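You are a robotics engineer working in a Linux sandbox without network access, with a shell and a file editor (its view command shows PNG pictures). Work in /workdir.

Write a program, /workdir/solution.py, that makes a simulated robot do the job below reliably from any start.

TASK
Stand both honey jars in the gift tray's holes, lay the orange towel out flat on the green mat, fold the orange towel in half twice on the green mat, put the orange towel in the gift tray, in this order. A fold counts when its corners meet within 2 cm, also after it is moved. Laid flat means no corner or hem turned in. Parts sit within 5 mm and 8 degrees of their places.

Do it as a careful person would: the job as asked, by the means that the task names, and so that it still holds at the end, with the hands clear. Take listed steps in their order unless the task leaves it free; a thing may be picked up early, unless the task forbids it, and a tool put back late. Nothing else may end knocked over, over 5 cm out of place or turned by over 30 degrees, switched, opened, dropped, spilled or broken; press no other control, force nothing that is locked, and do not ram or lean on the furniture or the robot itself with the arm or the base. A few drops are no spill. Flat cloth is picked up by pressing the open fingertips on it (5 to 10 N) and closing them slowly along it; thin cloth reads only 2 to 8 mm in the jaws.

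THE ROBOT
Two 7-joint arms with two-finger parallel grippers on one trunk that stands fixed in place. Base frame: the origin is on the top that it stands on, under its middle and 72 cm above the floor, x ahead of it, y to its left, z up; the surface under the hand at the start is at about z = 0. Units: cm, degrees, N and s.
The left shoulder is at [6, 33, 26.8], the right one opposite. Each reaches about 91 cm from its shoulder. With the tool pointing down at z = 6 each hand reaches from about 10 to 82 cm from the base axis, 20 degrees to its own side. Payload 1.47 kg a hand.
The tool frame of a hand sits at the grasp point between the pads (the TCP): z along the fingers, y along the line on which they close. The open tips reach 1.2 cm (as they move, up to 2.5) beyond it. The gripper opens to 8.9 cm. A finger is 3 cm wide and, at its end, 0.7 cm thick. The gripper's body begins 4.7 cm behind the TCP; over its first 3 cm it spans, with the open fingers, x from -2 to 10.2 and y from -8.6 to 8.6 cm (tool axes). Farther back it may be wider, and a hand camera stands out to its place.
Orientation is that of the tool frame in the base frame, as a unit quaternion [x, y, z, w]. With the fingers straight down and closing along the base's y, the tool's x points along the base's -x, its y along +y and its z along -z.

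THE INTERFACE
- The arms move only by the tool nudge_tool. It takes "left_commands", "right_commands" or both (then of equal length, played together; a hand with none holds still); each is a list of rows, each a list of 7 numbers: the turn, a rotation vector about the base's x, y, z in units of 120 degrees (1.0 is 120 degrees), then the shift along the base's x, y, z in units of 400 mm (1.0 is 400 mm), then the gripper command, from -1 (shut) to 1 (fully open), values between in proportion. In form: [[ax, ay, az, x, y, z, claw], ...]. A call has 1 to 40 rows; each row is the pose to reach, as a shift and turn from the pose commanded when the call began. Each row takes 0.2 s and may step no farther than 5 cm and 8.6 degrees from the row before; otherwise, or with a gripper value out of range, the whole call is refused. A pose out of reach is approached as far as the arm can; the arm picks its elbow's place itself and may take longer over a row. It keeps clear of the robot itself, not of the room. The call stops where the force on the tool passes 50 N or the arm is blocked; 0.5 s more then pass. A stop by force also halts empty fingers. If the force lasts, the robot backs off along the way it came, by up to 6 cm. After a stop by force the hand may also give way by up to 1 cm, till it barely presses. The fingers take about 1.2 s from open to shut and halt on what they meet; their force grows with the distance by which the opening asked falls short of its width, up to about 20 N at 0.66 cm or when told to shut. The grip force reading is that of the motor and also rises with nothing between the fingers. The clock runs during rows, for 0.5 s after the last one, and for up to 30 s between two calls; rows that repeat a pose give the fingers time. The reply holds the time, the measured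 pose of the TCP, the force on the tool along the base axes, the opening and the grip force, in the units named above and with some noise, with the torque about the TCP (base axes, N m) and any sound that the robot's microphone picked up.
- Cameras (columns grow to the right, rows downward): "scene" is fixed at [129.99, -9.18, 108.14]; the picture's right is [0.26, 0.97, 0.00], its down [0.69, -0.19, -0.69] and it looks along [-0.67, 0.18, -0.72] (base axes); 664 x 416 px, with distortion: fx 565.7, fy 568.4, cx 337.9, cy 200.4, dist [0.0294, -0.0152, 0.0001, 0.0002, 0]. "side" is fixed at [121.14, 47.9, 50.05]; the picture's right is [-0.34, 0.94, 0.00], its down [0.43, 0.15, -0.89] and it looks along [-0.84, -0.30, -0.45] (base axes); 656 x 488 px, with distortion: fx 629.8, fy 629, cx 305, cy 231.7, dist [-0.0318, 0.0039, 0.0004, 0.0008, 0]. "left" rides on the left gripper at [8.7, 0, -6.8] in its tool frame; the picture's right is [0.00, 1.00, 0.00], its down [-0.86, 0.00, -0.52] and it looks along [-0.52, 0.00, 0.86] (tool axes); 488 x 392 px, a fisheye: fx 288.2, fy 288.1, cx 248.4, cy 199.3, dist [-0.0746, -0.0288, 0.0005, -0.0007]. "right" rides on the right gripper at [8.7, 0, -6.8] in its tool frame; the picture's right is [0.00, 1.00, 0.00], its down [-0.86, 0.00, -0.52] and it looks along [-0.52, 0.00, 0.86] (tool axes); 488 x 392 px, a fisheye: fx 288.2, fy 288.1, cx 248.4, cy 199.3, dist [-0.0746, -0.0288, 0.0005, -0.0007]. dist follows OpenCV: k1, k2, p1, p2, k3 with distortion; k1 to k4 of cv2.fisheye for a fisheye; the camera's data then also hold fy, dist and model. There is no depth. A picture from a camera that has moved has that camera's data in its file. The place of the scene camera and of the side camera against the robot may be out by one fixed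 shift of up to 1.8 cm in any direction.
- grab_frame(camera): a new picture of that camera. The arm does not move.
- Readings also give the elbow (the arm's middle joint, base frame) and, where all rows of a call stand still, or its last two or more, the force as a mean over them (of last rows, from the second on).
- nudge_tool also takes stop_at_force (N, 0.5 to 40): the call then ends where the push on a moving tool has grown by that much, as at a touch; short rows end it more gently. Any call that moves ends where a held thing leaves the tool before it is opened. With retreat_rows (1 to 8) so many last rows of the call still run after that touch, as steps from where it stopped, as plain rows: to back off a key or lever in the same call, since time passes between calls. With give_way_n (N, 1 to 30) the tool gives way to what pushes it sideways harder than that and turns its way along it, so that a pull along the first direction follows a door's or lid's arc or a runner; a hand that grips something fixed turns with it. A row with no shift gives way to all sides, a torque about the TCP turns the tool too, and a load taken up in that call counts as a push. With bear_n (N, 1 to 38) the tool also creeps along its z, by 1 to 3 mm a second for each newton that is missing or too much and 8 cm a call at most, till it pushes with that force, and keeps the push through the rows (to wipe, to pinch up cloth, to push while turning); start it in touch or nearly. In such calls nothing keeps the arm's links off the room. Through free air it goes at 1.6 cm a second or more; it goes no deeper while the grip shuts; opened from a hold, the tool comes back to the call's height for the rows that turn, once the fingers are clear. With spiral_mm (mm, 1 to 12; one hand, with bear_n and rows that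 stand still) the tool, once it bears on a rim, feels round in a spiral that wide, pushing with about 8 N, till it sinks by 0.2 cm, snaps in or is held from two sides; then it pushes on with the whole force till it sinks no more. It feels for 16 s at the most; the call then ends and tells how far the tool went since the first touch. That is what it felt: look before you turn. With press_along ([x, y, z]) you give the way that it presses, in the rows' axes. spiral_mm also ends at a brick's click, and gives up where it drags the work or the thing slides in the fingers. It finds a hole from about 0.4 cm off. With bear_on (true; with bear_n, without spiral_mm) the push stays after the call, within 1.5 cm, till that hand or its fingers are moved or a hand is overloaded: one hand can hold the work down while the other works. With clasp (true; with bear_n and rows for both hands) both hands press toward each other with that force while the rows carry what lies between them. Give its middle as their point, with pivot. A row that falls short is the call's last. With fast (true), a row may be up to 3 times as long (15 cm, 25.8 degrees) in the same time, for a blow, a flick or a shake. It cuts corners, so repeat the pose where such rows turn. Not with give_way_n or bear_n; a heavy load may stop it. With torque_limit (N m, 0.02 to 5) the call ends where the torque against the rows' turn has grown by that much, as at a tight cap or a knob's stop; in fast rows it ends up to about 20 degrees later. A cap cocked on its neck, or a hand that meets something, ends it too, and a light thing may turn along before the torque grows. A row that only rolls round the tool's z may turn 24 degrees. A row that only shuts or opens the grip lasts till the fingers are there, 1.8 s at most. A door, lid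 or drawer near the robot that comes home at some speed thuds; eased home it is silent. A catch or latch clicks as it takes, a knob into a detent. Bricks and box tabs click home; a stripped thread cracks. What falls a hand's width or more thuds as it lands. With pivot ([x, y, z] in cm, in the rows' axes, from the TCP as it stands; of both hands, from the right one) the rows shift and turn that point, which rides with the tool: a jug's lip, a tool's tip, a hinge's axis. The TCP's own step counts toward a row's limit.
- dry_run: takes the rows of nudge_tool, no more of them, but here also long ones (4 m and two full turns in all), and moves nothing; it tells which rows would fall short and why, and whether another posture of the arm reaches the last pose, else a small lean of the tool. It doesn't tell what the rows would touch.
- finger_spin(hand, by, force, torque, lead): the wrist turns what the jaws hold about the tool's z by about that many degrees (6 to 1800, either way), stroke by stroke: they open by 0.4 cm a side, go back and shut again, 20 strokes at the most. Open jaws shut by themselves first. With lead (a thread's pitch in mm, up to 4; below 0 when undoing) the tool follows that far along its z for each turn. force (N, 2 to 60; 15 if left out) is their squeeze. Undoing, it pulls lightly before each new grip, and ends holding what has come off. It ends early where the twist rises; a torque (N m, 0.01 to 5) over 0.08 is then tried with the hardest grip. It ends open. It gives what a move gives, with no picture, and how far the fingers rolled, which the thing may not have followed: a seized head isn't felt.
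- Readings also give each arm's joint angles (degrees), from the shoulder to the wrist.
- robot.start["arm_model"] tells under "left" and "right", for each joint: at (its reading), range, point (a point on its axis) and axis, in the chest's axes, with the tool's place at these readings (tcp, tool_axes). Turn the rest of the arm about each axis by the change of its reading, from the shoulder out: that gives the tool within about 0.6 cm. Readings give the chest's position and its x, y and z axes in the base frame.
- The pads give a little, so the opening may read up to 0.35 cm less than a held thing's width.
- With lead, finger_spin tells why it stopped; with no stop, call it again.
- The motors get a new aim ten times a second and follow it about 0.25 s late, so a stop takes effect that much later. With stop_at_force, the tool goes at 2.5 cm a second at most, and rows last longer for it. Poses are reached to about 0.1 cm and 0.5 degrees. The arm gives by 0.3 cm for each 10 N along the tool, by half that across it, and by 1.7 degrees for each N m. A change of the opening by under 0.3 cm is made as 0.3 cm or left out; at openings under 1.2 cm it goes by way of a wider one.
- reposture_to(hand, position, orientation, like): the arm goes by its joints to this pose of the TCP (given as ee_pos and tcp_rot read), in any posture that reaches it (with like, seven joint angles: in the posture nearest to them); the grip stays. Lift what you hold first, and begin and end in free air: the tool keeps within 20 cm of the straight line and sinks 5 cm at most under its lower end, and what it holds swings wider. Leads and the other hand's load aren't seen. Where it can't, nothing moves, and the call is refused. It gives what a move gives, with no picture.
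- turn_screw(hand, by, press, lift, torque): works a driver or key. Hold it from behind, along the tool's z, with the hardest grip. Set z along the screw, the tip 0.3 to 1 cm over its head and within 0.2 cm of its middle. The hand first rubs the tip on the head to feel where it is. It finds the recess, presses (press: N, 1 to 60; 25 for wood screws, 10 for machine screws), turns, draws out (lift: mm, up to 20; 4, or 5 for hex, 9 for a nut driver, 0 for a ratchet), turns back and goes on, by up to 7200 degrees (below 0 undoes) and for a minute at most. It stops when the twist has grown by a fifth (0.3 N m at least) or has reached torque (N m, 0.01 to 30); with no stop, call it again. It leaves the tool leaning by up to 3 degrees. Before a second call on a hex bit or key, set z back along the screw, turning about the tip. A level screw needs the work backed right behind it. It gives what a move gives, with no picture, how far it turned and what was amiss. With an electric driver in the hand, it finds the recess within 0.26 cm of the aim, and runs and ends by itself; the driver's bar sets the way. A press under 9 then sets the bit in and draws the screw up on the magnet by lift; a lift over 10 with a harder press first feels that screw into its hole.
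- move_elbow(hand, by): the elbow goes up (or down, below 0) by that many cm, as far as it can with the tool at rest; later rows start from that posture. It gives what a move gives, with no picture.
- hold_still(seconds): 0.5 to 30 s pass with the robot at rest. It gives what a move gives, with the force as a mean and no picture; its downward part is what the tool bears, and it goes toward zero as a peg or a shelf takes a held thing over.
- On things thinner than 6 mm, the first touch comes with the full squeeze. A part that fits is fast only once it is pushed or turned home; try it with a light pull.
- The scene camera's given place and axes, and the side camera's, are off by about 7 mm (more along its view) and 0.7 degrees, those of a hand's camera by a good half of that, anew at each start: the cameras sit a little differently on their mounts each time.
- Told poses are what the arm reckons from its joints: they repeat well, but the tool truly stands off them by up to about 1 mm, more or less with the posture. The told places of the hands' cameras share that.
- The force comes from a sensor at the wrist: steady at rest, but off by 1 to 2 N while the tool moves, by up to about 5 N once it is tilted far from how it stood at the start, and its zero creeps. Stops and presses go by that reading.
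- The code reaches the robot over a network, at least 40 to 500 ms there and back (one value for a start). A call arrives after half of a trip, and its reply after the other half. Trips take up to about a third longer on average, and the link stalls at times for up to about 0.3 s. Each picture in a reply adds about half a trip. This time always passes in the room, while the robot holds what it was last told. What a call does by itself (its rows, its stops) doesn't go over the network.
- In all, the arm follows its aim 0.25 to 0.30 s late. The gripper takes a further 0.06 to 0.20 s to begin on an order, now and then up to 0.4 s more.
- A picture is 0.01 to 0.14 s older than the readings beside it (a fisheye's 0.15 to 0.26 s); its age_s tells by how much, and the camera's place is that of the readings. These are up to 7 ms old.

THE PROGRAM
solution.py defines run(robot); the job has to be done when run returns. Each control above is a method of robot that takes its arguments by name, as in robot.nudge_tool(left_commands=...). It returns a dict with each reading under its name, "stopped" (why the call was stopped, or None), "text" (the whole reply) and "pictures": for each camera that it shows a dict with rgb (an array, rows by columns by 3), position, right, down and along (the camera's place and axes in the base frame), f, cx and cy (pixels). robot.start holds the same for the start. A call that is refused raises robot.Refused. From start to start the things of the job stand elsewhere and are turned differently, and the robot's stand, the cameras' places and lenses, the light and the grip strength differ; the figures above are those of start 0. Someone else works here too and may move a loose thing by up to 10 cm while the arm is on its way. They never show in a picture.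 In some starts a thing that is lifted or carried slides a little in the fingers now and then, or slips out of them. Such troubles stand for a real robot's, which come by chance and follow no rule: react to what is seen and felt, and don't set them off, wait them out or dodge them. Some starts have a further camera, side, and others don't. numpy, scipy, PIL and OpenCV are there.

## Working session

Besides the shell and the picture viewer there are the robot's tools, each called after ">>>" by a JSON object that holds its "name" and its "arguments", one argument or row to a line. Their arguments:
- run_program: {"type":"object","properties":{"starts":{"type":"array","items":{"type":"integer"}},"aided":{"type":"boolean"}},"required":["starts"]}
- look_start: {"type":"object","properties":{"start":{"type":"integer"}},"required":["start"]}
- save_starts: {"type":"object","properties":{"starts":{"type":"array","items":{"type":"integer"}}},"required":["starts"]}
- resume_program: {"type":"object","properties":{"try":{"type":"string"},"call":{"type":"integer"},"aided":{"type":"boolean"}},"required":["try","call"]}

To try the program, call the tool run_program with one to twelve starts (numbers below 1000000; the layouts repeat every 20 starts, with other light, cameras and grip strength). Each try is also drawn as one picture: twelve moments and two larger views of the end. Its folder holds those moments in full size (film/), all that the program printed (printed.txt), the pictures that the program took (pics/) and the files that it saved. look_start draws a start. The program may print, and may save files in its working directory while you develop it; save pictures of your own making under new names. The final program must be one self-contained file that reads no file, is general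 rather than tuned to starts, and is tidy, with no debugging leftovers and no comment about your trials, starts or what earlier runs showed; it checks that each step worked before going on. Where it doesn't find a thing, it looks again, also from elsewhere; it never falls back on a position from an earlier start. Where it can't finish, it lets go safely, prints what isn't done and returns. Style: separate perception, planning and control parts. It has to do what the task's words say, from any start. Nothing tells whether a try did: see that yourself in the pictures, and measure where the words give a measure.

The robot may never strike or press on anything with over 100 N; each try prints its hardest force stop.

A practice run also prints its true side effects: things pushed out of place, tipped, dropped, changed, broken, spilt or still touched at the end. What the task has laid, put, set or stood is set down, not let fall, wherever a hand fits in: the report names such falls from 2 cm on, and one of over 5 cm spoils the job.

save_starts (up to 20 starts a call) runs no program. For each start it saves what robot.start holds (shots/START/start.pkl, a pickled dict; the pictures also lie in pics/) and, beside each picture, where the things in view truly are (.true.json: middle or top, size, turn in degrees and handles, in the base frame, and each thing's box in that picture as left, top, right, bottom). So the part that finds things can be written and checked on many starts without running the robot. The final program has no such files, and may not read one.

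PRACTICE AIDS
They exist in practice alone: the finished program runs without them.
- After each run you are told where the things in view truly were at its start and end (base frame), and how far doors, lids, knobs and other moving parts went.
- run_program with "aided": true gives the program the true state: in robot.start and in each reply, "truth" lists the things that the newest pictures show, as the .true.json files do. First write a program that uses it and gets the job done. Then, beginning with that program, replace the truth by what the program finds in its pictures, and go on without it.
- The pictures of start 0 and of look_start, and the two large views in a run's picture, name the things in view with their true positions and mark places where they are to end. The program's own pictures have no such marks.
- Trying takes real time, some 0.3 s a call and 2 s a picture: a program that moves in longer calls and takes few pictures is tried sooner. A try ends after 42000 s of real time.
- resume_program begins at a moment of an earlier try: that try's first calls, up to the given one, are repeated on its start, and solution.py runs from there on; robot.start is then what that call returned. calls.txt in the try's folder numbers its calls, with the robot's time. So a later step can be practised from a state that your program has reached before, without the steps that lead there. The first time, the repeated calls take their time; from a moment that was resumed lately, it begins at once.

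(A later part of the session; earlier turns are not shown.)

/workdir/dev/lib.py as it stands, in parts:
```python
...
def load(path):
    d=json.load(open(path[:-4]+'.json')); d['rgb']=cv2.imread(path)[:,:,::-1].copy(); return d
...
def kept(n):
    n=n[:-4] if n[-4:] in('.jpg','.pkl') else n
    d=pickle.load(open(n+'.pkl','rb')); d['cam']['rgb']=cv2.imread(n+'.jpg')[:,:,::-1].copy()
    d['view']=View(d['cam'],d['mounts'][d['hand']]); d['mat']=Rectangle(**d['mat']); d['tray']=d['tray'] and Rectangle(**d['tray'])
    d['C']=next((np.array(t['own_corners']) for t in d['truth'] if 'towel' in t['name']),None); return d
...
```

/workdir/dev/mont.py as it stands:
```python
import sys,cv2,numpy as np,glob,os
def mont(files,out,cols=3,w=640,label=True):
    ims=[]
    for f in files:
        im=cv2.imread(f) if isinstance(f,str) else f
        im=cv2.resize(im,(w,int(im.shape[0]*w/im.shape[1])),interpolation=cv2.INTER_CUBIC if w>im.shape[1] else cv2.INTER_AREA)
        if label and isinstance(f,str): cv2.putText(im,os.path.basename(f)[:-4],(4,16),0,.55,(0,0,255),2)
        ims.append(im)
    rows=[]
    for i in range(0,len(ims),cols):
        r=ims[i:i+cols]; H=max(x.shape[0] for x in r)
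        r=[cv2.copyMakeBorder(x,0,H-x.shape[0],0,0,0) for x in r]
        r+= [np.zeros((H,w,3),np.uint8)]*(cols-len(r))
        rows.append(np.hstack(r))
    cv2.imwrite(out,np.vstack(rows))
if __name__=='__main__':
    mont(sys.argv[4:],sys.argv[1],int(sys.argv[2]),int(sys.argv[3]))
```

```bash
cd /workdir && cat dev/trace.py dev/x4.py dev/s.py dev/build.sh dev/lib.py dev/pv.py dev/ed.py; ls; ls runs | tail -30; df -h . | tail -1
```

```text
# ---- development tracing
import functools, os, time, traceback
LOG=open('log.txt','w'); DEPTH=[0]; CUR={}
np.set_printoptions(precision=1,suppress=True,linewidth=250)
def log(*a): print('%6.1f'%CUR['A'].readings['time'],' '*DEPTH[0],*a,file=LOG,flush=True)
def things():
    T=CUR['A'].readings.get('truth') or []
    return T['things'] if isinstance(T,dict) else T
def tw():
    t=[t for t in things() if 'towel' in t['name']]
    return t[0] if t else None
def tws():
    t=tw()
    if not t: return ''
    c=np.array(t['own_corners']); d=lambda i,j:round(float(np.linalg.norm(c[i]-c[j])),1)
    return 'C%s o%.2f top%.1f d%s'%(str(c.tolist()).replace(' ',''),t['lies_open'],t['top_z'],str([d(0,1),d(1,2),d(2,3),d(3,0),d(0,2),d(1,3)]).replace(' ',''))
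def hs():
    L=CUR['A'].readings
    return ' '.join('%s%s w%.2f'%(h[0],str(np.round(L[h+'_ee_pos'],1).tolist()).replace(' ',''),L[h+'_grip_width']) for h in HANDS)
def fmt(r):
    if isinstance(r,Rectangle): return 'R(%s %.1f %s %.1f)'%(r.middle,r.turn,r.size,r.skew)
    if isinstance(r,(float,np.floating)): return '%.2f'%r
    if isinstance(r,(tuple,list)): return ' '.join(fmt(x) for x in r)
    if isinstance(r,np.ndarray): return str(r)
    return '' if r is None or not isinstance(r,(str,int,bool,np.bool_)) else str(r)
def trace(cls,name,state=True):
    f=getattr(cls,name)
    @functools.wraps(f)
    def g(*a,**k):
        DEPTH[0]+=1
        try: r=f(*a,**k)
        except Setback as e:
            DEPTH[0]-=1
            if not getattr(e,'told',0): log('!!',name,str(e)[:200],hs(),tws()); e.told=1
            raise
        DEPTH[0]-=1
        log(name,fmt(r),*((hs(),tws()) if state else ()))
        return r
    setattr(cls,name,g)
_init=Arms.__init__
def init(s,robot): CUR['A']=s; CUR['n']=0; _init(s,robot)
Arms.__init__=init
_follow=Arms.follow
def follow(s,ways,*a,**k):
    r=_follow(s,ways,*a,**k)
    if r and 'stop_at_force' not in k: log('   stop:',r[:110],hs(),'goal',*[w[-1] for w in ways.values()],*[np.round(s.readings[h+'_joint angles']).astype(int) for h in ways])
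    return r
Arms.follow=follow
for n in ('gather','stretch','let_go','stroke','scoop','take_jar','seat_jar'): trace(Hands,n)
for n in ('rectangle','flaw','sides'): trace(Silhouette,n,False)
trace(Silhouette,'tip')
for n in ('survey','locate_tray','locate_heap','loose_jars','fill_hole','move_jar','take_long_hem','trail','smooth_corner','smooth_middle'): trace(Job,n,False)
for n in ('spread','lift_middle','fold','pack','keep_towel_in','free_hands'): trace(Job,n)
import json
DATA=open('data.jsonl','w')
def rec(tag,**k):
    t=tw(); A=CUR['A']
    d=dict(tag=tag,t=A.readings['time'],cycle=CUR.get('cycle'),C=t and t['own_corners'],open=t and t['lies_open'],top=t and t['top_z'],
           tips={h:np.round(A.tips(h),2).tolist() for h in HANDS},w={h:A.width(h) for h in HANDS},**k)
    print(json.dumps(d,default=lambda o:[*np.round(o.middle,2),round(o.turn,2),*np.round(o.size,2),round(o.skew,2)] if isinstance(o,Rectangle) else np.round(o,3).tolist()),file=DATA,flush=True)
def after(cls,name,fn):
    f=getattr(cls,name)
    def g(*a,**k):
        r=f(*a,**k); fn(r,*a,**k); return r
    setattr(cls,name,g)
after(Hands,'gather',lambda r,*a,**k: rec('gather'))
after(Hands,'carry',lambda r,*a,**k: rec('carry'))
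after(Silhouette,'rectangle',lambda r,s,size: rec('rect',R=r,flaw=Silhouette.flaw.__wrapped__(s,r),size=size,miss=[s.missing(c) for c in r.corners()],pic=CUR.get('pic')))
for n in ('spread','fold','pack'): after(Job,n,lambda r,*a,n=n,**k: rec(n,R=r))
_sb=stripe_bearing
def stripe_bearing(*a): r=_sb(*a); log('stripes','%.0f'%r); return r
after(Job,'survey',lambda r,J: log('brink',J.brink-J.mat.middle[0]))
def jars(): return [t for t in things() if 'jar' in t['name']]
S=int(os.getcwd().split('start')[-1]) if 'start' in os.getcwd() else 0
after(Silhouette,'sides',lambda r,s,sheet,end: rec('sides',sides=r,R=sheet,end=end,pic=CUR.get('pic')))
after(Job,'lift_middle',lambda r,*a: rec('lift',ok=bool(r)))
import pickle
KEEP='/workdir/keep/'+os.path.basename(os.getcwd())
_jinit=Job.__init__
def jinit(s,r): CUR['J']=s; os.makedirs(KEEP,exist_ok=True); _jinit(s,r)
Job.__init__=jinit
def keep(r,H,hand):
    J=CUR.get('J')
    if not J or J.mat is None: return
    CUR['pic']=n='%s/%06.1f'%(KEEP,H.readings['time']); cv2.imwrite(n+'.jpg',r['rgb'][:,:,::-1],[1,97,cv2.IMWRITE_JPEG_SAMPLING_FACTOR,cv2.IMWRITE_JPEG_SAMPLING_FACTOR_444])
    pickle.dump(dict(cam={k:v for k,v in r.items() if k!='rgb'},hand=hand,mounts=J.mounts,mat=vars(J.mat),tray=J.tray and vars(J.tray),brink=J.brink,aim=H.aim,call=CUR['n'],truth=things()),open(n+'.pkl','wb'))
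after(Hands,'snapshot',keep)
after(Arms,'call',lambda *a,**k: CUR.update(n=CUR['n']+1))
_run=run
def run(robot):
    try: _run(robot)
    except Exception: traceback.print_exc(file=LOG); LOG.flush(); raise
    log('END',hs(),tws(),'cpu',round(time.process_time()))
def _run(robot):
    J=Job(robot); H=J.hands; J.survey(); J.stand_jars()
    for c in range(6):
        CUR['cycle']=c
        if c: log('note |')
        try: J.fold_and_pack(); break
        except Setback:
            if H.readings['time']>LIMIT: break
            with suppress(Setback): J.keep_towel_in('left')
    J.free_hands(); H.travel({h:parked(h) for h in HANDS})
LIMIT=450
"""compact digest of the logs of a run: s.py 031 [start...]"""
import re,sys,glob,json,numpy as np
fs=sorted(glob.glob(f'/workdir/runs/{sys.argv[1]}_start*/log.txt'),key=lambda f:int(f.split('start')[-1].split('/')[0]))
for f in fs:
    s=f.split('start')[-1].split('/')[0]
    if sys.argv[2:] and s not in sys.argv[2:]: continue
    out=[]; R=[json.loads(l) for l in open(f.replace('log.txt','data.jsonl'))]; rects=iter([r for r in R if r['tag']=='rect'])
    for l in open(f):
        w=l.split()
        if len(w)<2: continue
        m=re.search(r'C(\[\[.*?\]\]) o([\d.]+) top([-\d.]+)',l); C=np.array(json.loads(m.group(1))) if m else None
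        H={h:(np.array(json.loads(p)),float(x)) for h,p,x in re.findall(r'([lr])(\[[-\d.,]+\]) w(-?[\d.]+)',l)}
        k=w[1]; at='@'+w[0].split('.')[0]
        if k=='note': out.append(' '.join(w[2:]).replace('|','\n   '))
        if k=='tip' and C is not None:
            tip=np.array(re.findall(r'-?\d+\.?\d*',l.split('tip')[1])[:2],float); t='t%.0f'%np.linalg.norm(C[:,:2]-tip,axis=1).min()
            if not out or not re.fullmatch(r't\d+',out[-1]): out.append(t)
        if k in('gather','scoop'): out.append(('w' if k=='gather' else 'scoop')+'/'.join('%d'%(100*h[1]+.5) for h in H.values() if h[0][2]<7.5 and h[1]<3))
        if k=='stretch': out.append('S%.0f'%float(w[2]))
        if k=='sides': out.append('<'+','.join(re.findall(r'-?\d+\.?\d*',l.split('sides')[1]))+'>')
        if k=='lift_middle' and w[2]!='True': out.append('UNEVEN'+at)
        if k=='rectangle':
            r=next(rects); t=''
            if r['C']:
                c=np.array(r['C']); d=lambda i,j:np.linalg.norm(c[i]-c[j]); a=np.prod(r['size'])
                t=' o%.2f'%r['open'] if a>1000 else ' F1=%.1f,%.1f'%(d(1,2),d(0,3)) if a>500 else ' F2=%.1f'%max(d(i,j) for i in range(4) for j in range(4))
            out.append('[%.1fx%.1f f%.1f%s%s]'%(*r['R'][3:5],r['flaw'],t,at))
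        if k=='!!': out.append('!!'+w[2]+':'+' '.join(l.split(w[2],1)[1].split(' l[')[0].split(';')[0].split()[-4:])+at)
        if k=='stop:' and 'left the tool' not in l: out.append('stop('+' '.join(l.split(' l[')[0].split(';')[0].split()[-3:])+')'+at)
        if k in('trail','smooth_corner','keep_towel_in'): out.append({'trail':'tr','smooth_corner':'iron','keep_towel_in':'keep'}[k])
        if k in('spread','pack'): out.append(k.upper())
        if k=='END': out.append('END'+at+('' if C is None else ' %.1f z%.0f'%(max(np.linalg.norm(a-b) for a in C for b in C),C[:,2].min())))
        if 'Error' in l or 'Setback:' in l: out.append(l.strip()[:150])
    print(s+':',*out)
#!/bin/bash
# usage: build.sh [dev files...]
cd /workdir; cat src/[a-e]_*.py "$@" > solution.py; python3 -m pyflakes solution.py 2>/dev/null; python3 -c "import solution"
import glob,json,sys,os,time
for f in ('a_head','b_perception','c_planning','d_control'):
    if os.path.exists(f'/workdir/src/{f}.py'): exec(open(f'/workdir/src/{f}.py').read())
sys.path.insert(0,'/workdir/dev')
from mont import mont
def load(path):
    d=json.load(open(path[:-4]+'.json')); d['rgb']=cv2.imread(path)[:,:,::-1].copy(); return d
def truth(s):
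    T=[]
    for f in glob.glob(f'/workdir/shots/{s%20}/pics/*.true.json'): T+=json.load(open(f))['things']
    g=lambda n,k:[np.array(x) for x in {tuple(t[k][:2]) for t in T if n in t['name'] and k in t}]
    return dict(mat=g('mat','top')[0],jars=g('jar','centre'),tray=g('tray','centre')[0],heap=g('towel','centre')[0])
def show(plan): 
    im=np.uint8(np.clip(plan.rgb,0,255))[:,:,::-1].copy(); im[~plan.seen]//=3; return im
def px(plan,xy): return tuple(np.round((np.array(xy)-plan.first)/plan.cell).astype(int).tolist())
np.set_printoptions(precision=2,suppress=True,linewidth=200)

import pickle
def kept(n):
    n=n[:-4] if n[-4:] in('.jpg','.pkl') else n
    d=pickle.load(open(n+'.pkl','rb')); d['cam']['rgb']=cv2.imread(n+'.jpg')[:,:,::-1].copy()
    d['view']=View(d['cam'],d['mounts'][d['hand']]); d['mat']=Rectangle(**d['mat']); d['tray']=d['tray'] and Rectangle(**d['tray'])
    d['C']=next((np.array(t['own_corners']) for t in d['truth'] if 'towel' in t['name']),None); return d
def kept_at(run,s,t): return kept(max(f for f in glob.glob(f'/workdir/keep/{run}_start{s}/*.jpg') if float(os.path.basename(f)[:-4])<=t+.6))
"""pv.py RUN cols w reach start:time[:x:y | :corner] ... : plan views (x right, y down) of the picture taken last before that time; reach 0 = raw"""
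exec(open('/workdir/dev/lib.py').read())
ims=[]; reach=float(sys.argv[4])
for a in sys.argv[5:]:
    s,t,*xy=a.split(':'); run=sys.argv[1]
    if '_' in s: run,s=s.split('_')
    d=kept_at(run,s,float(t)); v=d['view']; C=d['C']
    if reach:
        c=np.array(xy,float) if len(xy)==2 else C[int(xy[0]),:2] if xy else v.origin[:2]
        p=Plan(v,c,reach,.3,reach/200); im=show(p)
        for i,q in enumerate([] if C is None else C): cv2.circle(im,px(p,q[:2]),3,(255,0,0),-1)
    else: im=v.picture['rgb'][:,:,::-1].copy()
    cv2.putText(im,f'{s}:{t}',(4,20),0,.7,(0,0,255),2); ims.append(im)
mont(ims,'/workdir/dev/m.png',int(sys.argv[2]),int(sys.argv[3]))
def sub(path,old,new,cnt=1):
    s=open(path).read(); assert s.count(old)>=1,(path,old[:60]); open(path,'w').write(s.replace(old,new,cnt))
def cut(path,a,b,new):
    s=open(path).read(); i=s.index(a); j=s.index(b,i) if b else len(s); open(path,'w').write(s[:i]+new+s[j:])
A,B,C,D,E='src/a_head.py','src/b_perception.py','src/c_planning.py','src/d_control.py','src/e_job.py'
data.jsonl
dev
keep
log.txt
pics
runs
shots
solution.py
src
start0
049_start1
050_start1
051_start1
052_start1
053_start1
054_start1
055_start1
056_start1
057_start1
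058_start1
059_start1
060_start1
061_start1
062_start1
063_start1
064_start1
065_start1
066_start1
067_start1
068_start42
068_start47
068_start48
068_start49
068_start51
069_start40
069_start43
069_start50
069_start54
069_start56
069_start59
/dev/vda        252G  2.1G   80G   3% /
```

```bash
cd /workdir && cat dev/y2.py dev/y2lib.py dev/q.py dev/l.sh; ls dev
```

```text
# ---- resume harness: each queue entry is a python snippet
def TC(): return np.array(tw()['own_corners'])
def spread4(C): return max(np.linalg.norm(a-b) for a in C for b in C)
def say(*a): log('>',*a)
def show(tag):
    C=TC(); A=CUR['A']; say(tag,str(C.tolist()).replace(' ',''),'max %.1f'%spread4(C),'top',tw()['top_z'],'w %.2f %.2f'%(A.width('left'),A.width('right')))
def tips_at(xy,h,yaw,lean,gap=0.):
    p=pose(xy,h,yaw,lean,gap); p[:3]-=orientation(p).apply([0,0,2.5]); return raised(p,.7*np.sin(np.radians(np.linalg.norm(lean))))
def two(xy,span,h,yaw,lean=(0,0),line=-90.,gap=0.):
    yaws=yaw if isinstance(yaw,tuple) else (yaw,yaw)
    return {hand:tips_at(np.array(xy)+s*heading(line)*span/2,h,w,lean,gap) for hand,s,w in zip(HANDS,(-1,1),yaws)}
exec(open('/workdir/dev/y2lib.py').read())
def _run(robot):
    Q=json.load(open('/workdir/dev/queue.json')); P=Q.pop(0); json.dump(Q,open('/workdir/dev/queue.json','w'))
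    H=globals()['H']=Hands(robot); say(P); H.call('hold_still',seconds=.5)
    try: exec(P,globals())
    except Setback as e: say('!!',e)
def ridge(gaps,force=5.,rise=0.,offset=0.,inset=1.3,pics=0,rows=3,shut=0.,yawl=0.,lift=True):
    C0=TC(); y=C0[:,1].mean()+offset; x=C0[:,0].mean()
    H.reach_down({'left':fingertips('left',(x+inset,y),0.,yawl,gaps[0]),'right':fingertips('right',(x+21.7-inset,y),0.,180.,gaps[0])})
    def note(g):
        d=(TC()-C0)[:,1]; F=[H.readings[h+'_wrist_force'][2] for h in HANDS]
        say('g%.1f top %.1f %.1f bot %.1f %.1f w %.2f %.2f F %.0f %.0f'%(g,-d[3],d[2],-d[0],d[1],H.width('left'),H.width('right'),*F))
        if pics: H.snapshot('left')
    for a,b in zip(gaps[:1]+gaps,gaps):
        H.follow({h:[changed(H.aim[h],gap=g) for g in np.linspace(a,b,rows+1)[1:]] for h in HANDS},bear_n=force)
        if pics or b==gaps[-1]: note(b)
    H.follow({h:[changed(raised(H.aim[h],rise),gap=shut)]*2 for h in HANDS})
    H.move({h:[raised(H.aim[h],.3)] for h in HANDS}); note(0)
    if lift:
        H.move({h:[raised(H.aim[h],17.)]*4 for h in HANDS},step=2.5); z=H.tips('left')[2]-TC()[:,2]
        say('hang top %.1f %.1f bot %.1f %.1f w %.2f %.2f'%(z[3],z[2],z[0],z[1],H.width('left'),H.width('right')))
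        if pics: H.snapshot('left')
BR=60.
def comb(way=((2.5,17,45),(2.5,9,45),(-12,9,45),(-21,1,35)),y=2.5,pic=True,extra=0.,gap=3.):
    span=H.span()+extra; mid=(H.tips('left')+H.tips('right'))/2; yaws=[H.aim[h][3] for h in HANDS]
    H.carry(in_turn(*[two(mid[:2]+k*(np.array([BR+way[0][0],y])-mid[:2]),span,way[0][1],tuple(w-90*k for w in yaws),line=-90*k) for k in np.linspace(0,1,6)[1:]]))
    H.carry(in_turn(*[two((BR+x,y),span,h,tuple(w-90 for w in yaws),(r,0)) for x,h,r in way]),step=2.); show('laid')
    H.let_go(HANDS,gap); show('F2')
    if pic: side()
def side(d=(-9,7),h=9.):
    """oblique close view of the open corner"""
    C=TC()[:,:2].mean(0)
    H.picture('left',watching(C+[7.5,11.],15.,90.,-8.),right=parked('right'))
    H.picture('left',watching(C+[7.5,-10.],24.,180.,20.))
TRAY=np.array([42.5,48.])
def side():
    C=TC()[:,:2].mean(0); H.picture('left',watching(C+[-4,-10.],24.,180.,20.),right=parked('right'))
def turnflat():
    C=TC()[:,:2].mean(0); a=np.array([*(C-[7.8,10.9]),180.]); b=np.array([TRAY[0],TRAY[1]-29.,90.])
    st=lambda k,z:{h:fingertips(h,Rectangle((a+k*(b-a))[:2],(a+k*(b-a))[2],0).place(1.,s),z,225.-90*k+0) for h,s in (('left',-7.),('right',7.))}
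    H.reach_down(st(0,0.))
    H.follow(in_turn(dict(H.aim),*[st(k,.3) for k in np.linspace(0,1,10)[1:]]),step=1.,bear_n=3.)
    H.move({h:[raised(H.aim[h],6.)] for h in HANDS}); show('flat')
    H.picture('left',watching(b[:2]+[4,0],24.,180.,20.),right=parked('right'))
def seeded(gaps,up=3.,force=8.,offset=-.3,inset=1.3,pics=1,rows=3,yawl=0.,rgap=5.,back=0.,lift=True,down=None):
    C0=TC(); y=C0[:,1].mean()+offset; x=C0[:,0].mean()
    L=fingertips('left',(x+inset,y),0.,yawl,gaps[0]); R=fingertips('right',(x+21.7-1.3,y),0.,180.,rgap)
    H.reach_down({'left':raised(L,1.5),'right':R})
    def note(g):
        d=(TC()-C0)[:,1]
        say('g%.1f top %.1f %.1f bot %.1f %.1f dx %.1f w %.2f %.2f'%(g,-d[3],d[2],-d[0],d[1],(TC()-C0)[:,0].mean(),H.width('left'),H.width('right')))
        if pics: H.snapshot('left')
    H.follow({'right':[changed(H.aim['right'],gap=g) for g in np.linspace(rgap,1.3,6)]},bear_n=force)
    H.set_gap(['right'],0.); R=H.aim['right']
    H.move({'right':[changed(R,shift=(-back,0,up))]+([] if down is None else [raised(R,down)])},step=1.5)
    H.move({'left':[raised(L,.45)]},step=1.)
    for a,b in zip(gaps[:1]+gaps,gaps):
        H.follow({'left':[changed(H.aim['left'],gap=g) for g in np.linspace(a,b,rows+1)[1:]]},bear_n=force)
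        if pics or b==gaps[-1]: note(b)
    H.set_gap(['left'],0.); note(0)
    if lift:
        H.move({'left':[raised(H.aim['left'],17.)]*4,'right':[raised(R,17.)]*4},step=2.5); z=H.tips('left')[2]-TC()[:,2]
        say('hang top %.1f %.1f bot %.1f %.1f w %.2f %.2f'%(z[3],z[2],z[0],z[1],H.width('left'),H.width('right')))
        if pics: H.snapshot('left')
def stats(cases,by=1.7):
    C0=TC(); y0=C0[:,1].mean()-.35; x=C0[:,0].mean(); ims=[]
    ks=[0,-4,4,-2,2,-5,1,-3,3,-1]*2
    for k,(g,F,off,inset,tilt,dx) in zip(ks,cases):
        C=TC()[:,:2]; u=unit(C[0]+C[3]-C[1]-C[2]); L=fingertips('left',C.mean(0)-normal(u)*inset+u*(1.75*k+off-.3),0.,bearing(u)-90,g,(tilt,0.))
        if ims: H.move({'left':[raised(L,2.),raised(L,.45)]})
        else: H.reach_down({'left':L})
        H.follow({'left':[H.aim['left']]+[changed(H.aim['left'],gap=g-by*s,shift=(dx*s,0,0)) for s in (.25,.5,.75,1)]},bear_n=F,press_along=[0,0,-1])
        im=H.snapshot('left')['rgb'][170:280,178:318,::-1]; im=cv2.resize(im,None,fx=1.6,fy=1.6,interpolation=cv2.INTER_CUBIC)
        im=np.uint8(255*(im/255.)**.65); cv2.putText(im,'k%d g%g F%g i%g t%g'%(k,g,F,inset,tilt),(2,14),0,.42,(0,0,0),1); ims.append(im)
        H.follow({'left':[changed(H.aim['left'],gap=g-by+(by+.3)*s,shift=(-dx*s,0,0)) for s in (.33,.66,1)]},bear_n=min(F,6),press_along=[0,0,-1])
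        H.move({'left':[raised(H.aim['left'],2.)]})
    show('end'); ims+=[0*ims[0]]*(-len(ims)%5)
    cv2.imwrite('stats.png',np.vstack([np.hstack(ims[i:i+5]) for i in range(0,len(ims),5)]))
def sloped(gaps,angle=40.,force=8.,offset=-.3,inset=.4,rin=.7,slack=.3,pics=1,yawl=0.,rgap=4.2,lift=True):
    C0=TC(); y=C0[:,1].mean()+offset; x=C0[:,0].mean()
    L=fingertips('left',(x+inset,y),0.,yawl,gaps[0]); R=fingertips('right',(x+21.7-rin,y),0.,180.,rgap)
    H.reach_down({'left':L,'right':R})
    def note(g):
        d=(TC()-C0)[:,1]
        say('g%.1f top %.1f %.1f bot %.1f %.1f dx %.1f w %.2f %.2f'%(g,-d[3],d[2],-d[0],d[1],(TC()-C0)[:,0].mean(),H.width('left'),H.width('right')),H.readings['right_wrist_force'])
        if pics: H.snapshot('left')
    H.follow({'left':[H.aim['left']]*6,'right':[changed(H.aim['right'],gap=g) for g in np.linspace(rgap,1.3,6)]},bear_n=force)
    H.set_gap(['right'],0.); R=H.aim['right']; r=21.7-inset-rin-3
    arc=[changed(R,shift=(-r+(r-slack)*np.cos(a),0,(r-slack)*np.sin(a))) for a in np.radians(np.linspace(0,angle,4)[1:])]
    H.move({'right':arc},step=2.); note(gaps[0])
    for a,b in zip(gaps,gaps[1:]):
        H.follow({'left':[changed(H.aim['left'],gap=g) for g in np.linspace(a,b,4)[1:]]},bear_n=force)
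        if pics or b==gaps[-1]: note(b)
    H.set_gap(['left'],0.); note(0)
    if lift:
        H.move({'left':[raised(H.aim['left'],17.)]*4,'right':[raised(R,17.)]*4},step=2.5); z=H.tips('left')[2]-TC()[:,2]
        say('hang top %.1f %.1f bot %.1f %.1f w %.2f %.2f'%(z[3],z[2],z[0],z[1],H.width('left'),H.width('right')))
        if pics: H.snapshot('left')
def staged(stages,rise=.3,offset=-.3,inset=1.2,rin=1.4,pics=1,yawl=0.,lift=True):
    C0=TC(); y=C0[:,1].mean()+offset; x=C0[:,0].mean()
    P=lambda g,z:{'left':fingertips('left',(x+inset,y),z,yawl,g),'right':fingertips('right',(x+21.7-rin,y),z,180.,g)}
    def note(g):
        d=(TC()-C0)[:,1]
        say('g%.1f top %.1f %.1f bot %.1f %.1f w %.2f %.2f'%(g,-d[3],d[2],-d[0],d[1],H.width('left'),H.width('right')),'y %.2f %.2f z %.2f'%(H.at('left')[1]-y,H.at('right')[1]-y,H.at('left')[2]))
        if pics: H.snapshot('left')
    for n,(a,b,F) in enumerate(stages):
        if n: H.move(in_turn({h:raised(H.aim[h],.8) for h in HANDS},P(a,1.),P(a,1.),P(a,.45)))
        else: H.reach_down(P(a,0.))
        H.follow({h:[changed(H.aim[h],gap=g) for g in np.linspace(a,b,2+int((a-b)/.6))] for h in HANDS},bear_n=F); note(b)
    H.move({h:[raised(H.aim[h],rise)] for h in HANDS})
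    H.set_gap(HANDS,0.); note(0)
    if lift:
        H.move({h:[raised(H.aim[h],17.)]*4 for h in HANDS},step=2.5); z=H.tips('left')[2]-TC()[:,2]
        say('hang top %.1f %.1f bot %.1f %.1f w %.2f %.2f'%(z[3],z[2],z[0],z[1],H.width('left'),H.width('right')))
        if pics: H.snapshot('left')
def turnflat(pic=False):
    C=TC()[:,:2].mean(0); a=np.array([*(C-[7.8,10.9]),180.]); b=np.array([TRAY[0],TRAY[1]-29.,90.])
    st=lambda k,z:{h:fingertips(h,Rectangle((a+k*(b-a))[:2],(a+k*(b-a))[2],0).place(1.,s),z,270.-90*k) for h,s in (('left',-8.),('right',8.))}
    H.reach_down(st(0,0.))
    H.follow(in_turn(dict(H.aim),*[st(k,.3) for k in np.linspace(0,1,10)[1:]]),step=1.5,bear_n=3.)
    H.move({h:[raised(H.aim[h],6.)] for h in HANDS}); show('flat')
    H.move({'right':[changed(H.aim['right'],shift=(0,-15,5))]})
def rel(tag):
    C=TC(); d=C-C[3]; say(tag,'x',d[[2,1,0],0],'y',d[[2,1,0],1],'z',d[[2,1,0],2],'max %.1f'%spread4(C),'at',C[3],'top',tw()['top_z'],'w %.2f'%H.width('left'))
def on_finger(y,z,roll,gap,yaw=180.):
    """the inner (minus y) finger's inner edge at y,z; roll>0 raises the outer finger"""
    p=pose((TRAY[0],y),z,yaw,(0,roll),gap); L=np.interp(gap,[4,5,6,7,8],[2.5,2.4,2.25,2.,1.65])
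    p[:3]-=orientation(p).apply([0,0,L])-gap/2*np.array([0,np.cos(np.radians(roll)),np.sin(np.radians(roll))]); return p
WAY=((-9,5,25),(-3,9,35),(3,10,45),(8,8,45),(13,5,40),(16,1.8,25))
def scoop(steps,way=WAY,force=4.,spine=None,pics=1):
    """steps: (inner finger's distance from the spine as it lay, roll, gap)"""
    s=spine or TC()[2,1]+15.6; d,r,g=steps[0]
    H.reach_down({'left':on_finger(s-d,.5,r,g)})
    for d,r,g in steps:
        H.follow({'left':[H.aim['left'],(H.aim['left']+on_finger(s-d,.5,r,g))/2,on_finger(s-d,.5,r,g)]},turn=4.,bear_n=force,press_along=[0,0,-1])
        if pics: H.snapshot('left')
    H.follow({'left':[changed(raised(H.aim['left'],.2),gap=0.)]*2}); rel('shut')
    if pics: H.snapshot('left')
    carry_in(way,pics)
def carry_in(way,pics=1):
    for n,(y,h,roll) in enumerate(way):
        H.carry({'left':[tips_at((TRAY[0],TRAY[1]-10.6+y),h,180.,(0,-roll))]},step=2.)
        if n in(1,len(way)-1): rel('way')
        if n==1 and pics: H.snapshot('left')
    H.let_go(['left'],3.); rel('PACK')
    H.picture('left',watching(TRAY,25.,180.,25.))
def turnflat(pic=False):
    C=TC()[:,:2].mean(0); a=np.array([*(C-[7.8,10.9]),180.]); b=np.array([TRAY[0],TRAY[1]-29.,90.])
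    st=lambda k,z:{h:fingertips(h,Rectangle((a+k*(b-a))[:2],(a+k*(b-a))[2],0).place(1.,s),z,y0+(y1-y0)*k) for h,s,y0,y1 in (('left',-7.5,225.,135.),('right',7.5,225.,135.))}
    H.reach_down(st(0,0.))
    H.follow(in_turn(dict(H.aim),*[st(k,.3) for k in np.linspace(0,1,10)[1:]]),step=1.5,bear_n=3.)
    H.move({h:[raised(H.aim[h],6.)] for h in HANDS}); show('flat')
    H.move({'right':[changed(H.aim['right'],shift=(0,-15,5))]})
def turn1(gap=7.8,force=4.):
    C=TC()[:,:2].mean(0); a=np.array([*(C-[7.6,10.9]),180.]); b=np.array([TRAY[0],TRAY[1]-33.,90.])
    st=lambda k,z:{'left':fingertips('left',(a+k*(b-a))[:2],z,180.-90*k,gap)}
    H.travel({'right':parked('right')})
    H.reach_down(st(0,0.))
    H.follow(in_turn({'left':H.aim['left']},*[st(k,.3) for k in np.linspace(0,1,10)]),step=1.5,turn=5.,bear_n=force)
    H.move({'left':[raised(H.aim['left'],6.)]}); show('flat')
    H.picture('left',watching(b[:2]+[4,0],24.,180.,20.))
import sys,json; json.dump(sys.argv[1:],open('/workdir/dev/queue.json','w'))
#!/bin/bash
# l.sh N [pattern]: experiment lines of the last N tries
cd /workdir; for d in $(ls -dtr runs/* | tail -n $1); do grep -E "^ *[0-9.]+ +(>|stop:)|Error" $d/log.txt | grep -E "${2:-.}" | sed -E 's/^ *[0-9.]+ +>? ?//' | cut -c1-220; done
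a.txt
all0.png
all1.png
base0.py
build.sh
cam.py
e1.py
e10.py
e11.py
e12.py
e13.py
e14.py
e15.py
e16.py
e17.py
e2.py
e3.py
e4.py
e5.py
e6.py
e7.py
e8.py
e9.py
ed.py
l.sh
last.sh
lib.py
lp.py
m.png
mont.py
mq.py
pv.py
q.py
queue.json
s.py
s2.py
sq.py
st.py
t1.py
t2.py
t3.py
t4.py
t5.py
trace.py
x1.py
x2.py
x3.py
x4.py
y1.py
y2.py
y2lib.py
zc.py
```

```bash
cd /workdir && python3 dev/s.py 069; grep -n "stop:" runs/069_start40/log.txt runs/069_start50/log.txt | cut -c1-420 | head -20
```

```text
40: w73 t0 !!gather:the fingers are empty@155 t0 w29 tr t0 w33 S47 t0 w29/29 S36 [31.5x42.4 f0.7 o0.89@265] [31.4x42.8 f0.5 o0.99@290] SPREAD w29/29 [21.4x31.2 f0.4 F1=0.5,1.6@336] w40/55 <13.2,12.1> <12.8,12.8> stop(stop: fell short)@361 !!fold:fell short@361 keep 
    stop(stop: fell short)@375 !!take_long_hem:fell short@375 keep 
    stop(stop: fell short)@381 !!take_long_hem:fell short@381 keep 
    stop(stop: fell short)@387 !!take_long_hem:fell short@387 keep 
    stop(stop: fell short)@393 !!take_long_hem:fell short@393 keep 
    stop(stop: fell short)@399 !!take_long_hem:fell short@399 keep stop(stop: fell short)@407 END@436 8.4 z0
43: !!take_jar:not in the fingers@83 !!move_jar:thing left the tool@107 !!take_jar:something beside the jar@128 !!take_jar:something beside the jar@150 !!take_jar:something beside the jar@170 !!take_jar:something beside the jar@191 !!fill_hole:stand in its hole@198 <run_path>.Setback: a jar does not stand in its hole
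50: w59 t0 w23 tr t0 w26 S51 t0 w23/23 S37 !!spread:where it should be@237 keep 
    t10 w23 tr t4 w23 S37 keep t1 w26 tr t1 w26 S44 t0 !!gather:the fingers are empty@427 t0 w26/23 S37 [31.5x40.6 f1.5 o0.71@472] [31.1x43.0 f0.9 o0.97@496] iron iron [31.0x43.2 f0.7 o0.98@526] SPREAD w23/23 [21.7x31.6 f0.4 F1=0.9,1.8@569] stop(stop: fell short)@576 stop(stop: fell short)@579 stop(stop: fell short)@581 stop(the other arm))@583 stop(stop: fell short)@591 stop(stop: fell short)@595 stop(stop: fell short)@598 stop(stop: fell short)@599 UNEVEN@605 !!fold:than a row can@605 stop(from after the)@608 stop(stop: fell short)@613 stop(from after the)@616 stop(stop: fell short)@618 END@627 31.8 z0
54: w86 t0 w22 tr t0 w32 S50 t0 w22/25 S39 [31.5x42.5 f1.6 o0.85@246] [32.4x43.2 f2.1 o0.99@269] iron [31.4x43.2 f2.2 o0.99@288] !!spread:does not lie flat@288 keep 
    t1 w29 t0 w29 S49 t0 w29/25 !!stretch:the fingers are empty@398 keep 
    t0 w29 S49 t0 !!gather:the fingers are empty@474 t0 w36/29 S36 [20.6x40.9 f1.8 o0.81@519] [32.5x42.7 f1.4 o0.98@542] iron iron [32.3x43.2 f1.4 o0.99@573] iron [32.1x43.2 f1.2 o0.99@592] !!spread:does not lie flat@592 END@597 52.9 z0
56: !!move_jar:thing left the tool@67 !!take_jar:something beside the jar@95 w65 t0 w32 tr t0 w22 S49 stop(stop: fell short)@271 !!take_long_hem:fell short@271 keep 
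    t0 w29 S50 stop(stop: fell short)@327 !!take_long_hem:fell short@327 keep 
    t0 w22 S48 t0 w25/29 S37 [21.4x41.5 f1.0 o0.66@430] [30.5x41.9 f0.9 o0.96@454] iron iron [30.3x42.2 f0.9 o0.97@484] !!spread:does not lie flat@484 END@490 53.3 z0
59: !!move_jar:thing left the tool@60 !!move_jar:not where it was@116 !!move_jar:not where it was@142 !!move_jar:not where it was@169 !!move_jar:not where it was@195 !!move_jar:not where it was@221 !!move_jar:not where it was@248 !!fill_hole:stand in its hole@255 <run_path>.Setback: a jar does not stand in its hole
runs/069_start40/log.txt:51: 361.1      stop: fell short l[43.7,9.2,19.5] w0.40 r[47.3,-9.0,19.5] w0.55 goal [38.9  9.3  3.4 90.  35.   0.   0. ] [38.9 -9.3  3.4 90.  35.   0.   0. ] [ -14   68   97   95  112  -94 -175] [134 -49 -84 115 -50  78 147]
runs/069_start40/log.txt:56: 375.4       stop: fell short l[34.4,2.1,48.7] w0.40 r[31.0,-51.1,28.0] w8.84 goal [ 36.  37.  29. 180.   0.   0.   0.] [  21   17   42   52  166  -95 -141]
runs/069_start40/log.txt:61: 381.4       stop: fell short l[34.3,1.9,49.2] w0.40 r[31.0,-51.2,28.0] w8.84 goal [ 36.  37.  29. 180.   0.   0.   0.] [  32   16   25   50  172  -95 -144]
runs/069_start40/log.txt:66: 387.3       stop: fell short l[34.3,1.8,49.4] w0.40 r[31.0,-51.2,28.0] w8.84 goal [ 36.  37.  29. 180.   0.   0.   0.] [  32   16   25   50  172  -94 -143]
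runs/069_start40/log.txt:71: 393.1       stop: fell short l[34.2,1.8,49.6] w0.40 r[31.0,-51.1,28.0] w8.84 goal [ 36.  37.  29. 180.   0.   0.   0.] [  38   16   16   49  175  -95 -144]
runs/069_start40/log.txt:76: 399.6       stop: fell short l[34.1,1.7,49.9] w0.40 r[31.0,-51.1,27.9] w8.84 goal [ 36.  37.  29. 180.   0.   0.   0.] [  38   16   16   49  175  -95 -143]
runs/069_start40/log.txt:80: 407.2      stop: fell short l[34.0,1.9,49.9] w0.40 r[31.0,-51.2,28.0] w8.84 goal [ 36.    4.5   8.5 165.5   0.    0.    0. ] [  38   15   16   49  175  -95 -144]
runs/069_start50/log.txt:82: 576.1       stop: fell short l[34.6,1.8,12.9] w4.95 r[53.9,-2.8,13.0] w5.02 goal [ 34.5   1.8   7.4 180.6   0.    0.    5. ] [ 53.4   2.    7.4 180.6   0.    0.    5. ] [  1  46  72 104 132 -67 -90] [  25   77   67   21  116  -94 -136]
runs/069_start50/log.txt:83: 579.6       stop: fell short l[34.6,1.8,23.9] w4.95 r[53.6,-2.9,13.9] w5.02 goal [ 53.9  -2.8  19.  180.7  -0.   -0.    5. ] [  27   77   66   16  117  -96 -138]
runs/069_start50/log.txt:84: 581.1       stop: fell short l[34.6,1.8,23.9] w4.95 r[49.0,-6.0,22.7] w5.02 goal [ 48.3  -6.3  24.  180.7   0.    0.    5. ] [   7   52   61   61  137  -88 -124]
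runs/069_start50/log.txt:85: 583.4       stop: stopped in row 5 (left hand): the arm was blocked (arm near the other arm); the commanded pose is now the meas l[34.6,1.8,18.8] w4.95 r[51.0,-2.5,17.8] w5.02 goal [ 34.5   1.8   7.4 180.6   0.    0.    5. ] [ 53.4   2.    7.4 180.6   0.    0.    5. ] [ -3  62  94 101 119 -88 -81] [  17   63   58   45  131  -90 -127]
runs/069_start50/log.txt:86: 591.1       stop: fell short l[34.6,1.7,28.0] w4.95 r[50.9,-2.6,21.9] w5.02 goal [ 51.   -2.5  23.8 180.9  -0.   -0.    5. ] [  27   62   40   27  145  -96 -137]
runs/069_start50/log.txt:87: 595.0       stop: fell short l[34.6,2.0,15.1] w4.95 r[51.5,-0.0,15.8] w5.02 goal [ 34.5   1.8   7.4 180.6   0.    0.    5. ] [ 53.4   2.    7.4 180.6   0.    0.    5. ] [ 42  -3   5 134   1  49  38] [  30   69   38   24  145  -91 -136]
runs/069_start50/log.txt:88: 598.3       stop: fell short l[34.6,2.0,24.0] w4.95 r[51.4,-0.1,17.4] w5.02 goal [ 51.5  -0.   21.8 181.   -0.   -0.    5. ] [  30   68   39   24  144  -92 -136]
runs/069_start50/log.txt:89: 599.6       stop: fell short l[33.6,0.5,25.9] w4.95 r[46.9,-4.2,22.2] w5.02 goal [ 46.5  -3.7  24.  181.5   0.    0.    5. ] [  20   48   37   55  154  -88 -129]
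runs/069_start50/log.txt:93: 608.7     stop: stopped in row 4 (right hand): the force on the tool passed its limit at 62 N (the readings are from after the l[33.6,1.9,24.1] w8.88 r[47.4,-4.7,29.2] w7.66 goal [ 31.   51.1  28.  180.    0.    0.    8.9] [ 31.  -51.1  28.  180.    0.    0.    8.9] [ 42 -10   9 126  -4  65  33] [  6   5  30 101  -2  74   4]
runs/069_start50/log.txt:94: 613.6     stop: fell short l[32.9,2.5,21.9] w8.88 r[48.1,-4.8,25.8] w9.01 goal [ 47.5  -5.1  24.  211.8   0.    0.    8.9] [  6   6  28 106   0  68   3]
runs/069_start50/log.txt:95: 616.0     stop: stopped in row 4 (left hand): the force on the tool passed its limit at 62 N (the readings are from after the  l[34.4,2.8,25.0] w8.88 r[47.6,-6.4,28.6] w8.88 goal [ 31.   51.1  28.  180.    0.    0.    8.9] [ 31.  -51.1  28.  180.    0.    0.    8.9] [ 41 -12   8 126  -3  65  22] [  6   3  28 104  -3  73   4]
runs/069_start50/log.txt:96: 618.1     stop: fell short l[35.0,2.4,26.2] w8.88 r[47.5,-6.9,26.9] w8.45 goal [ 34.4   2.8  24.  152.7   0.    0.    8.9] [ 40 -15   7 128   0  61  19]
```

```bash
cd /workdir && ls runs/069_start40; head -5 runs/069_start40/calls.txt | cut -c1-400; python3 - <<'E'
import pickle
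d=pickle.load(open('shots/0/start.pkl','rb'))
print(d.keys())
import json
print(json.dumps(d['arm_model'])[:3000])
E
```

```text
calls.txt
data.jsonl
film
film.png
log.txt
pics
printed.txt
solution.py
1 3.6 s reposture_to
2 7.7 s reposture_to
3 10.2 s nudge_tool
4 10.5 s grab_frame
5 15.9 s nudge_tool
dict_keys(['stopped', 'text', 'time', 'left_ee_pos', 'left_tcp_rot', 'left_wrist_force', 'left_torque', 'left_grip_width', 'left_grip_force', 'left_joint angles', 'left_elbow', 'right_ee_pos', 'right_tcp_rot', 'right_wrist_force', 'right_torque', 'right_grip_width', 'right_grip_force', 'right_joint angles', 'right_elbow', 'chest position', 'chest axes', 'pictures', 'arm_model'])
{"left": {"at": [46.9, -26.1, -40.68, 131.64, -17.78, 69.54, -164.43], "range": [[-175.0, 175.0], [-116.0, 118.0], [-175.0, 175.0], [-3.0, 181.0], [-175.0, 175.0], [-95.0, 178.0], [-175.0, 175.0]], "point": [[6.0, 33.0, 0.0], [6.0, 33.0, 0.0], [-2.81, 42.41, 26.32], [2.13, 42.14, 28.07], [36.17, 35.1, 23.09], [36.17, 35.1, 23.09], [43.51, 33.04, 13.4]], "axis": [[0.0, 0.0, -1.0], [0.7301, 0.6833, 0.0], [0.3006, -0.3212, -0.898], [0.1537, 0.9456, -0.2868], [-0.9032, 0.2522, 0.3474], [0.2687, 0.9632, -0.0006], [-0.0021, 0.0012, 1.0]], "slides": [false, false, false, false, false, false, false], "tcp": [43.55, 33.03, -1.58], "tool_axes": [[-1.0, 0.0004, -0.0021], [0.0004, 1.0, -0.0012], [0.0021, -0.0012, -1.0]]}, "right": {"at": [7.43, 24.16, 30.48, 81.0, -12.27, 78.15, -141.73], "range": [[-175.0, 175.0], [-116.0, 118.0], [-175.0, 175.0], [-3.0, 181.0], [-175.0, 175.0], [-95.0, 178.0], [-175.0, 175.0]], "point": [[6.0, -33.0, 0.0], [6.0, -33.0, 0.0], [17.89, -31.45, 26.74], [21.64, -28.28, 24.89], [50.21, -7.87, 25.26], [50.21, -7.87, 25.26], [56.19, -3.17, 15.55]], "axis": [[0.0, 0.0, 1.0], [-0.1293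, 0.9916, 0.0], [0.4058, 0.0529, 0.9124], [-0.5703, 0.7948, 0.2076], [0.7689, 0.6054, -0.2056], [-0.6187, 0.7856, -0.0005], [0.0001, -0.0005, -1.0]], "slides": [false, false, false, false, false, false, false], "tcp": [56.19, -3.18, 0.57], "tool_axes": [[-1.0, 0.0007, -0.0001], [0.0007, 1.0, -0.0005], [0.0001, -0.0005, -1.0]]}}
```

```bash
cd /workdir && for r in 068_start42 069_start43 069_start56 069_start59; do echo == $r; grep -E "locate_tray|take_jar|left the tool|loose_jars|seat_jar" runs/$r/log.txt | head -9 | sed -E 's/ r\[.*//' | cut -c1-230; done; grep -l "left the tool" runs/*/log.txt | while read f; do grep -H -B1 -E "!! (move_jar|fill_hole).*left the tool" $f | sed -E 's/ r\[.*//; s/stopped in row/row/; s/; the comm.* l\[/ l[/' | cut -c1-170; done | grep -v -E "^runs/06[89]"
```

```text
== 068_start42
  44.3  locate_tray 
  52.7    loose_jars [41.  26.6] [45.1 14.4]
  62.9    take_jar  l[41.1,26.6,6.3] w5.16
  64.8       stop: stopped in row 6 (left hand): the held thing left the tool; the commanded pose is now the measured one l[39.9,33.6,13.3] w1.56
  64.8   !! move_jar stopped in row 6 (left hand): the held thing left the tool; the commanded pose is now the measured one l[39.9,33.6,13.3] w1.56
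  80.9   locate_tray 
  89.2    loose_jars [45.1 14.4]
  99.9    take_jar  l[45.2,14.2,6.3] w5.16
 108.0    seat_jar  l[29.9,50.1,6.8] w5.16
== 069_start43
  40.8  locate_tray 
  48.1    loose_jars [41.6 14.5] [40.8 25.3]
  57.3    take_jar  l[40.7,25.3,6.3] w5.16
  64.8    seat_jar  l[29.8,49.9,6.8] w5.16
  74.4    loose_jars [41.6 14.5]
  83.6    !! take_jar the jar is not in the fingers l[41.6,14.4,6.3] w0.00
  90.8   locate_tray 
  96.4    loose_jars [47.5 17.1]
 104.8    take_jar  l[47.5,17.2,6.3] w5.16
== 069_start56
  42.4  locate_tray 
  54.8    loose_jars [23.8 36.8] [20.8 20.3]
  65.3    take_jar  l[23.8,36.9,6.4] w5.15
  67.2       stop: stopped in row 6 (left hand): the held thing left the tool; the commanded pose is now the measured one l[21.7,39.9,13.3] w3.20
  67.2   !! move_jar stopped in row 6 (left hand): the held thing left the tool; the commanded pose is now the measured one l[21.7,39.9,13.3] w3.20
  74.6   locate_tray 
  86.7    loose_jars [23.8 36.7] [20.9 20.4]
  95.3    !! take_jar the fingers met something beside the jar l[23.8,36.7,7.4] w6.98
 102.8   locate_tray 
== 069_start59
  39.9  locate_tray 
  49.2    loose_jars [28.6 35.1] [30.3 20.7]
  57.2    take_jar  l[28.7,34.9,6.3] w5.18
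  60.6       stop: stopped in row 15 (left hand): the held thing left the tool; the commanded pose is now the measured one l[19.9,60.0,13.2] w1.33
  60.6   !! move_jar stopped in row 15 (left hand): the held thing left the tool; the commanded pose is now the measured one l[19.9,60.0,13.2] w1.33
  68.2   locate_tray 
  77.4    loose_jars [30.4 20.7]
  86.4    take_jar  l[30.3,20.7,6.4] w5.11
  94.6    seat_jar  l[19.9,60.3,6.8] w5.11
runs/030_start6/log.txt-  65.2       stop: row 5 (left hand): the held thing left the tool l[42.6,28.5,11.3] w2.30
runs/030_start6/log.txt:  65.2   !! move_jar row 5 (left hand): the held thing left the tool l[42.6,28.5,11.3] w2.30
runs/031_start2/log.txt-  78.0       stop: row 5 (left hand): the held thing left the tool l[37.6,26.7,11.5] w2.45
runs/031_start2/log.txt:  78.0   !! move_jar row 5 (left hand): the held thing left the tool l[37.6,26.7,11.5] w2.45
runs/032_start11/log.txt- 118.9       stop: row 12 (left hand): the held thing left the tool l[27.3,43.6,13.2] w3.40
runs/032_start11/log.txt: 118.9   !! move_jar row 12 (left hand): the held thing left the tool l[27.3,43.6,13.2] w3.40
```

```bash
cd /workdir && grep "left the tool" runs/069_start43/log.txt | head -1 | sed -E 's/ r\[.*//' ; cat > dev/t6.py <<'E'
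exec(open('/workdir/dev/lib.py').read())
for r in ('068_start42','069_start43','069_start56','069_start59'):
    last=None
    for f in sorted(glob.glob(f'keep/{r}/*.jpg')):
        d=kept(f); J=[t for t in d['truth'] if 'jar' in t['name']]
        s=str([(t['name'][-1:],t.get('centre'),t.get('size'),t.get('turn'),t.get('tilt')) for t in J])
        t=float(os.path.basename(f)[:-4])
        if s!=last and t<260 and J: print(r,t,s)
        last=s
print(J or [t for t in kept(sorted(glob.glob(f'keep/{r}/*.jpg'))[4])['truth'] if 'jar' in t['name']])
E
python3 dev/t6.py | cut -c1-330
```

```text
 107.1       stop: stopped in row 10 (left hand): the held thing left the tool; the commanded pose is now the measured one l[37.5,31.0,13.3] w2.72
068_start42 44.3 [('r', [45.1, 14.2, 3.8], [5.2, 5.2, 7.6], None, 0), ('r', [41.0, 26.5, 3.8], [5.2, 5.2, 7.6], None, 0)]
068_start42 80.9 [('r', [45.1, 14.2, 3.8], [5.2, 5.2, 7.6], None, 0), ('r', [47.2, 26.8, 2.6], [5.2, 5.2, 7.6], None, 90)]
068_start42 113.2 [('r', [29.9, 50.0, 4.3], [5.2, 5.2, 7.6], None, 0), ('r', [47.2, 26.8, 2.6], [5.2, 5.2, 7.6], None, 90)]
069_start43 40.8 [('r', [41.7, 14.4, 3.8], [5.2, 5.2, 7.6], None, 0), ('r', [40.9, 25.3, 3.8], [5.2, 5.2, 7.6], None, 0)]
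069_start43 69.4 [('r', [41.7, 14.4, 3.8], [5.2, 5.2, 7.6], None, 0), ('r', [30.0, 50.0, 4.3], [5.2, 5.2, 7.6], None, 0)]
069_start43 90.8 [('r', [47.7, 17.1, 3.8], [5.2, 5.2, 7.6], None, 0), ('r', [30.0, 50.0, 4.3], [5.2, 5.2, 7.6], None, 0)]
069_start43 113.8 [('r', [40.6, 20.5, 2.6], [5.2, 5.2, 7.6], None, 90), ('r', [30.0, 50.0, 4.3], [5.2, 5.2, 7.6], None, 0)]
069_start43 135.7 [('r', [40.8, 20.4, 2.6], [5.2, 5.2, 7.6], None, 90), ('r', [30.0, 50.0, 4.3], [5.2, 5.2, 7.6], None, 0)]
069_start43 157.6 [('r', [40.6, 20.5, 2.6], [5.2, 5.2, 7.6], None, 90), ('r', [30.0, 50.0, 4.3], [5.2, 5.2, 7.6], None, 0)]
069_start43 176.9 [('r', [40.7, 20.5, 2.6], [5.2, 5.2, 7.6], None, 90), ('r', [30.0, 50.0, 4.3], [5.2, 5.2, 7.6], None, 0)]
069_start56 42.4 [('r', [20.8, 20.2, 3.8], [5.2, 5.2, 7.6], None, 0), ('r', [23.8, 37.1, 3.8], [5.2, 5.2, 7.6], None, 0)]
069_start56 74.6 [('r', [20.8, 20.2, 3.8], [5.2, 5.2, 7.6], None, 0), ('r', [23.8, 36.9, 3.8], [5.2, 5.2, 7.6], None, 0)]
069_start56 102.8 [('r', [20.8, 20.2, 3.8], [5.2, 5.2, 7.6], None, 0), ('r', [28.7, 34.0, 3.8], [5.2, 5.2, 7.6], None, 0)]
069_start56 138.4 [('r', [20.8, 20.2, 3.8], [5.2, 5.2, 7.6], None, 0), ('r', [9.9, 45.7, 4.3], [5.2, 5.2, 7.6], None, 0)]
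069_start56 172.6 [('r', [9.9, 59.7, 4.3], [5.2, 5.2, 7.6], None, 0), ('r', [9.9, 45.7, 4.3], [5.2, 5.2, 7.6], None, 0)]
069_start59 39.9 [('r', [30.3, 20.6, 3.8], [5.2, 5.2, 7.6], None, 0), ('r', [28.6, 34.8, 3.8], [5.2, 5.2, 7.6], None, 0)]
069_start59 68.2 [('r', [30.3, 20.6, 3.8], [5.2, 5.2, 7.6], None, 0), ('r', [39.5, 46.9, 3.1], [5.2, 5.2, 7.6], None, 90)]
069_start59 99.1 [('r', [20.0, 60.4, 4.3], [5.2, 5.2, 7.6], None, 0), ('r', [39.5, 46.9, 3.1], [5.2, 5.2, 7.6], None, 90)]
[{'name': 'little honey jar', 'centre': [20.0, 60.4, 4.3], 'size': [5.2, 5.2, 7.6], 'yaw': -144.0, 'tilt': 0, 'foot_top_z': [0.5, 8.1]}, {'name': 'little honey jar', 'centre': [39.5, 46.9, 3.1], 'size': [5.2, 5.2, 7.6], 'yaw': 126.0, 'tilt': 90, 'foot_top_z': [-0.5, 6.7]}]
```

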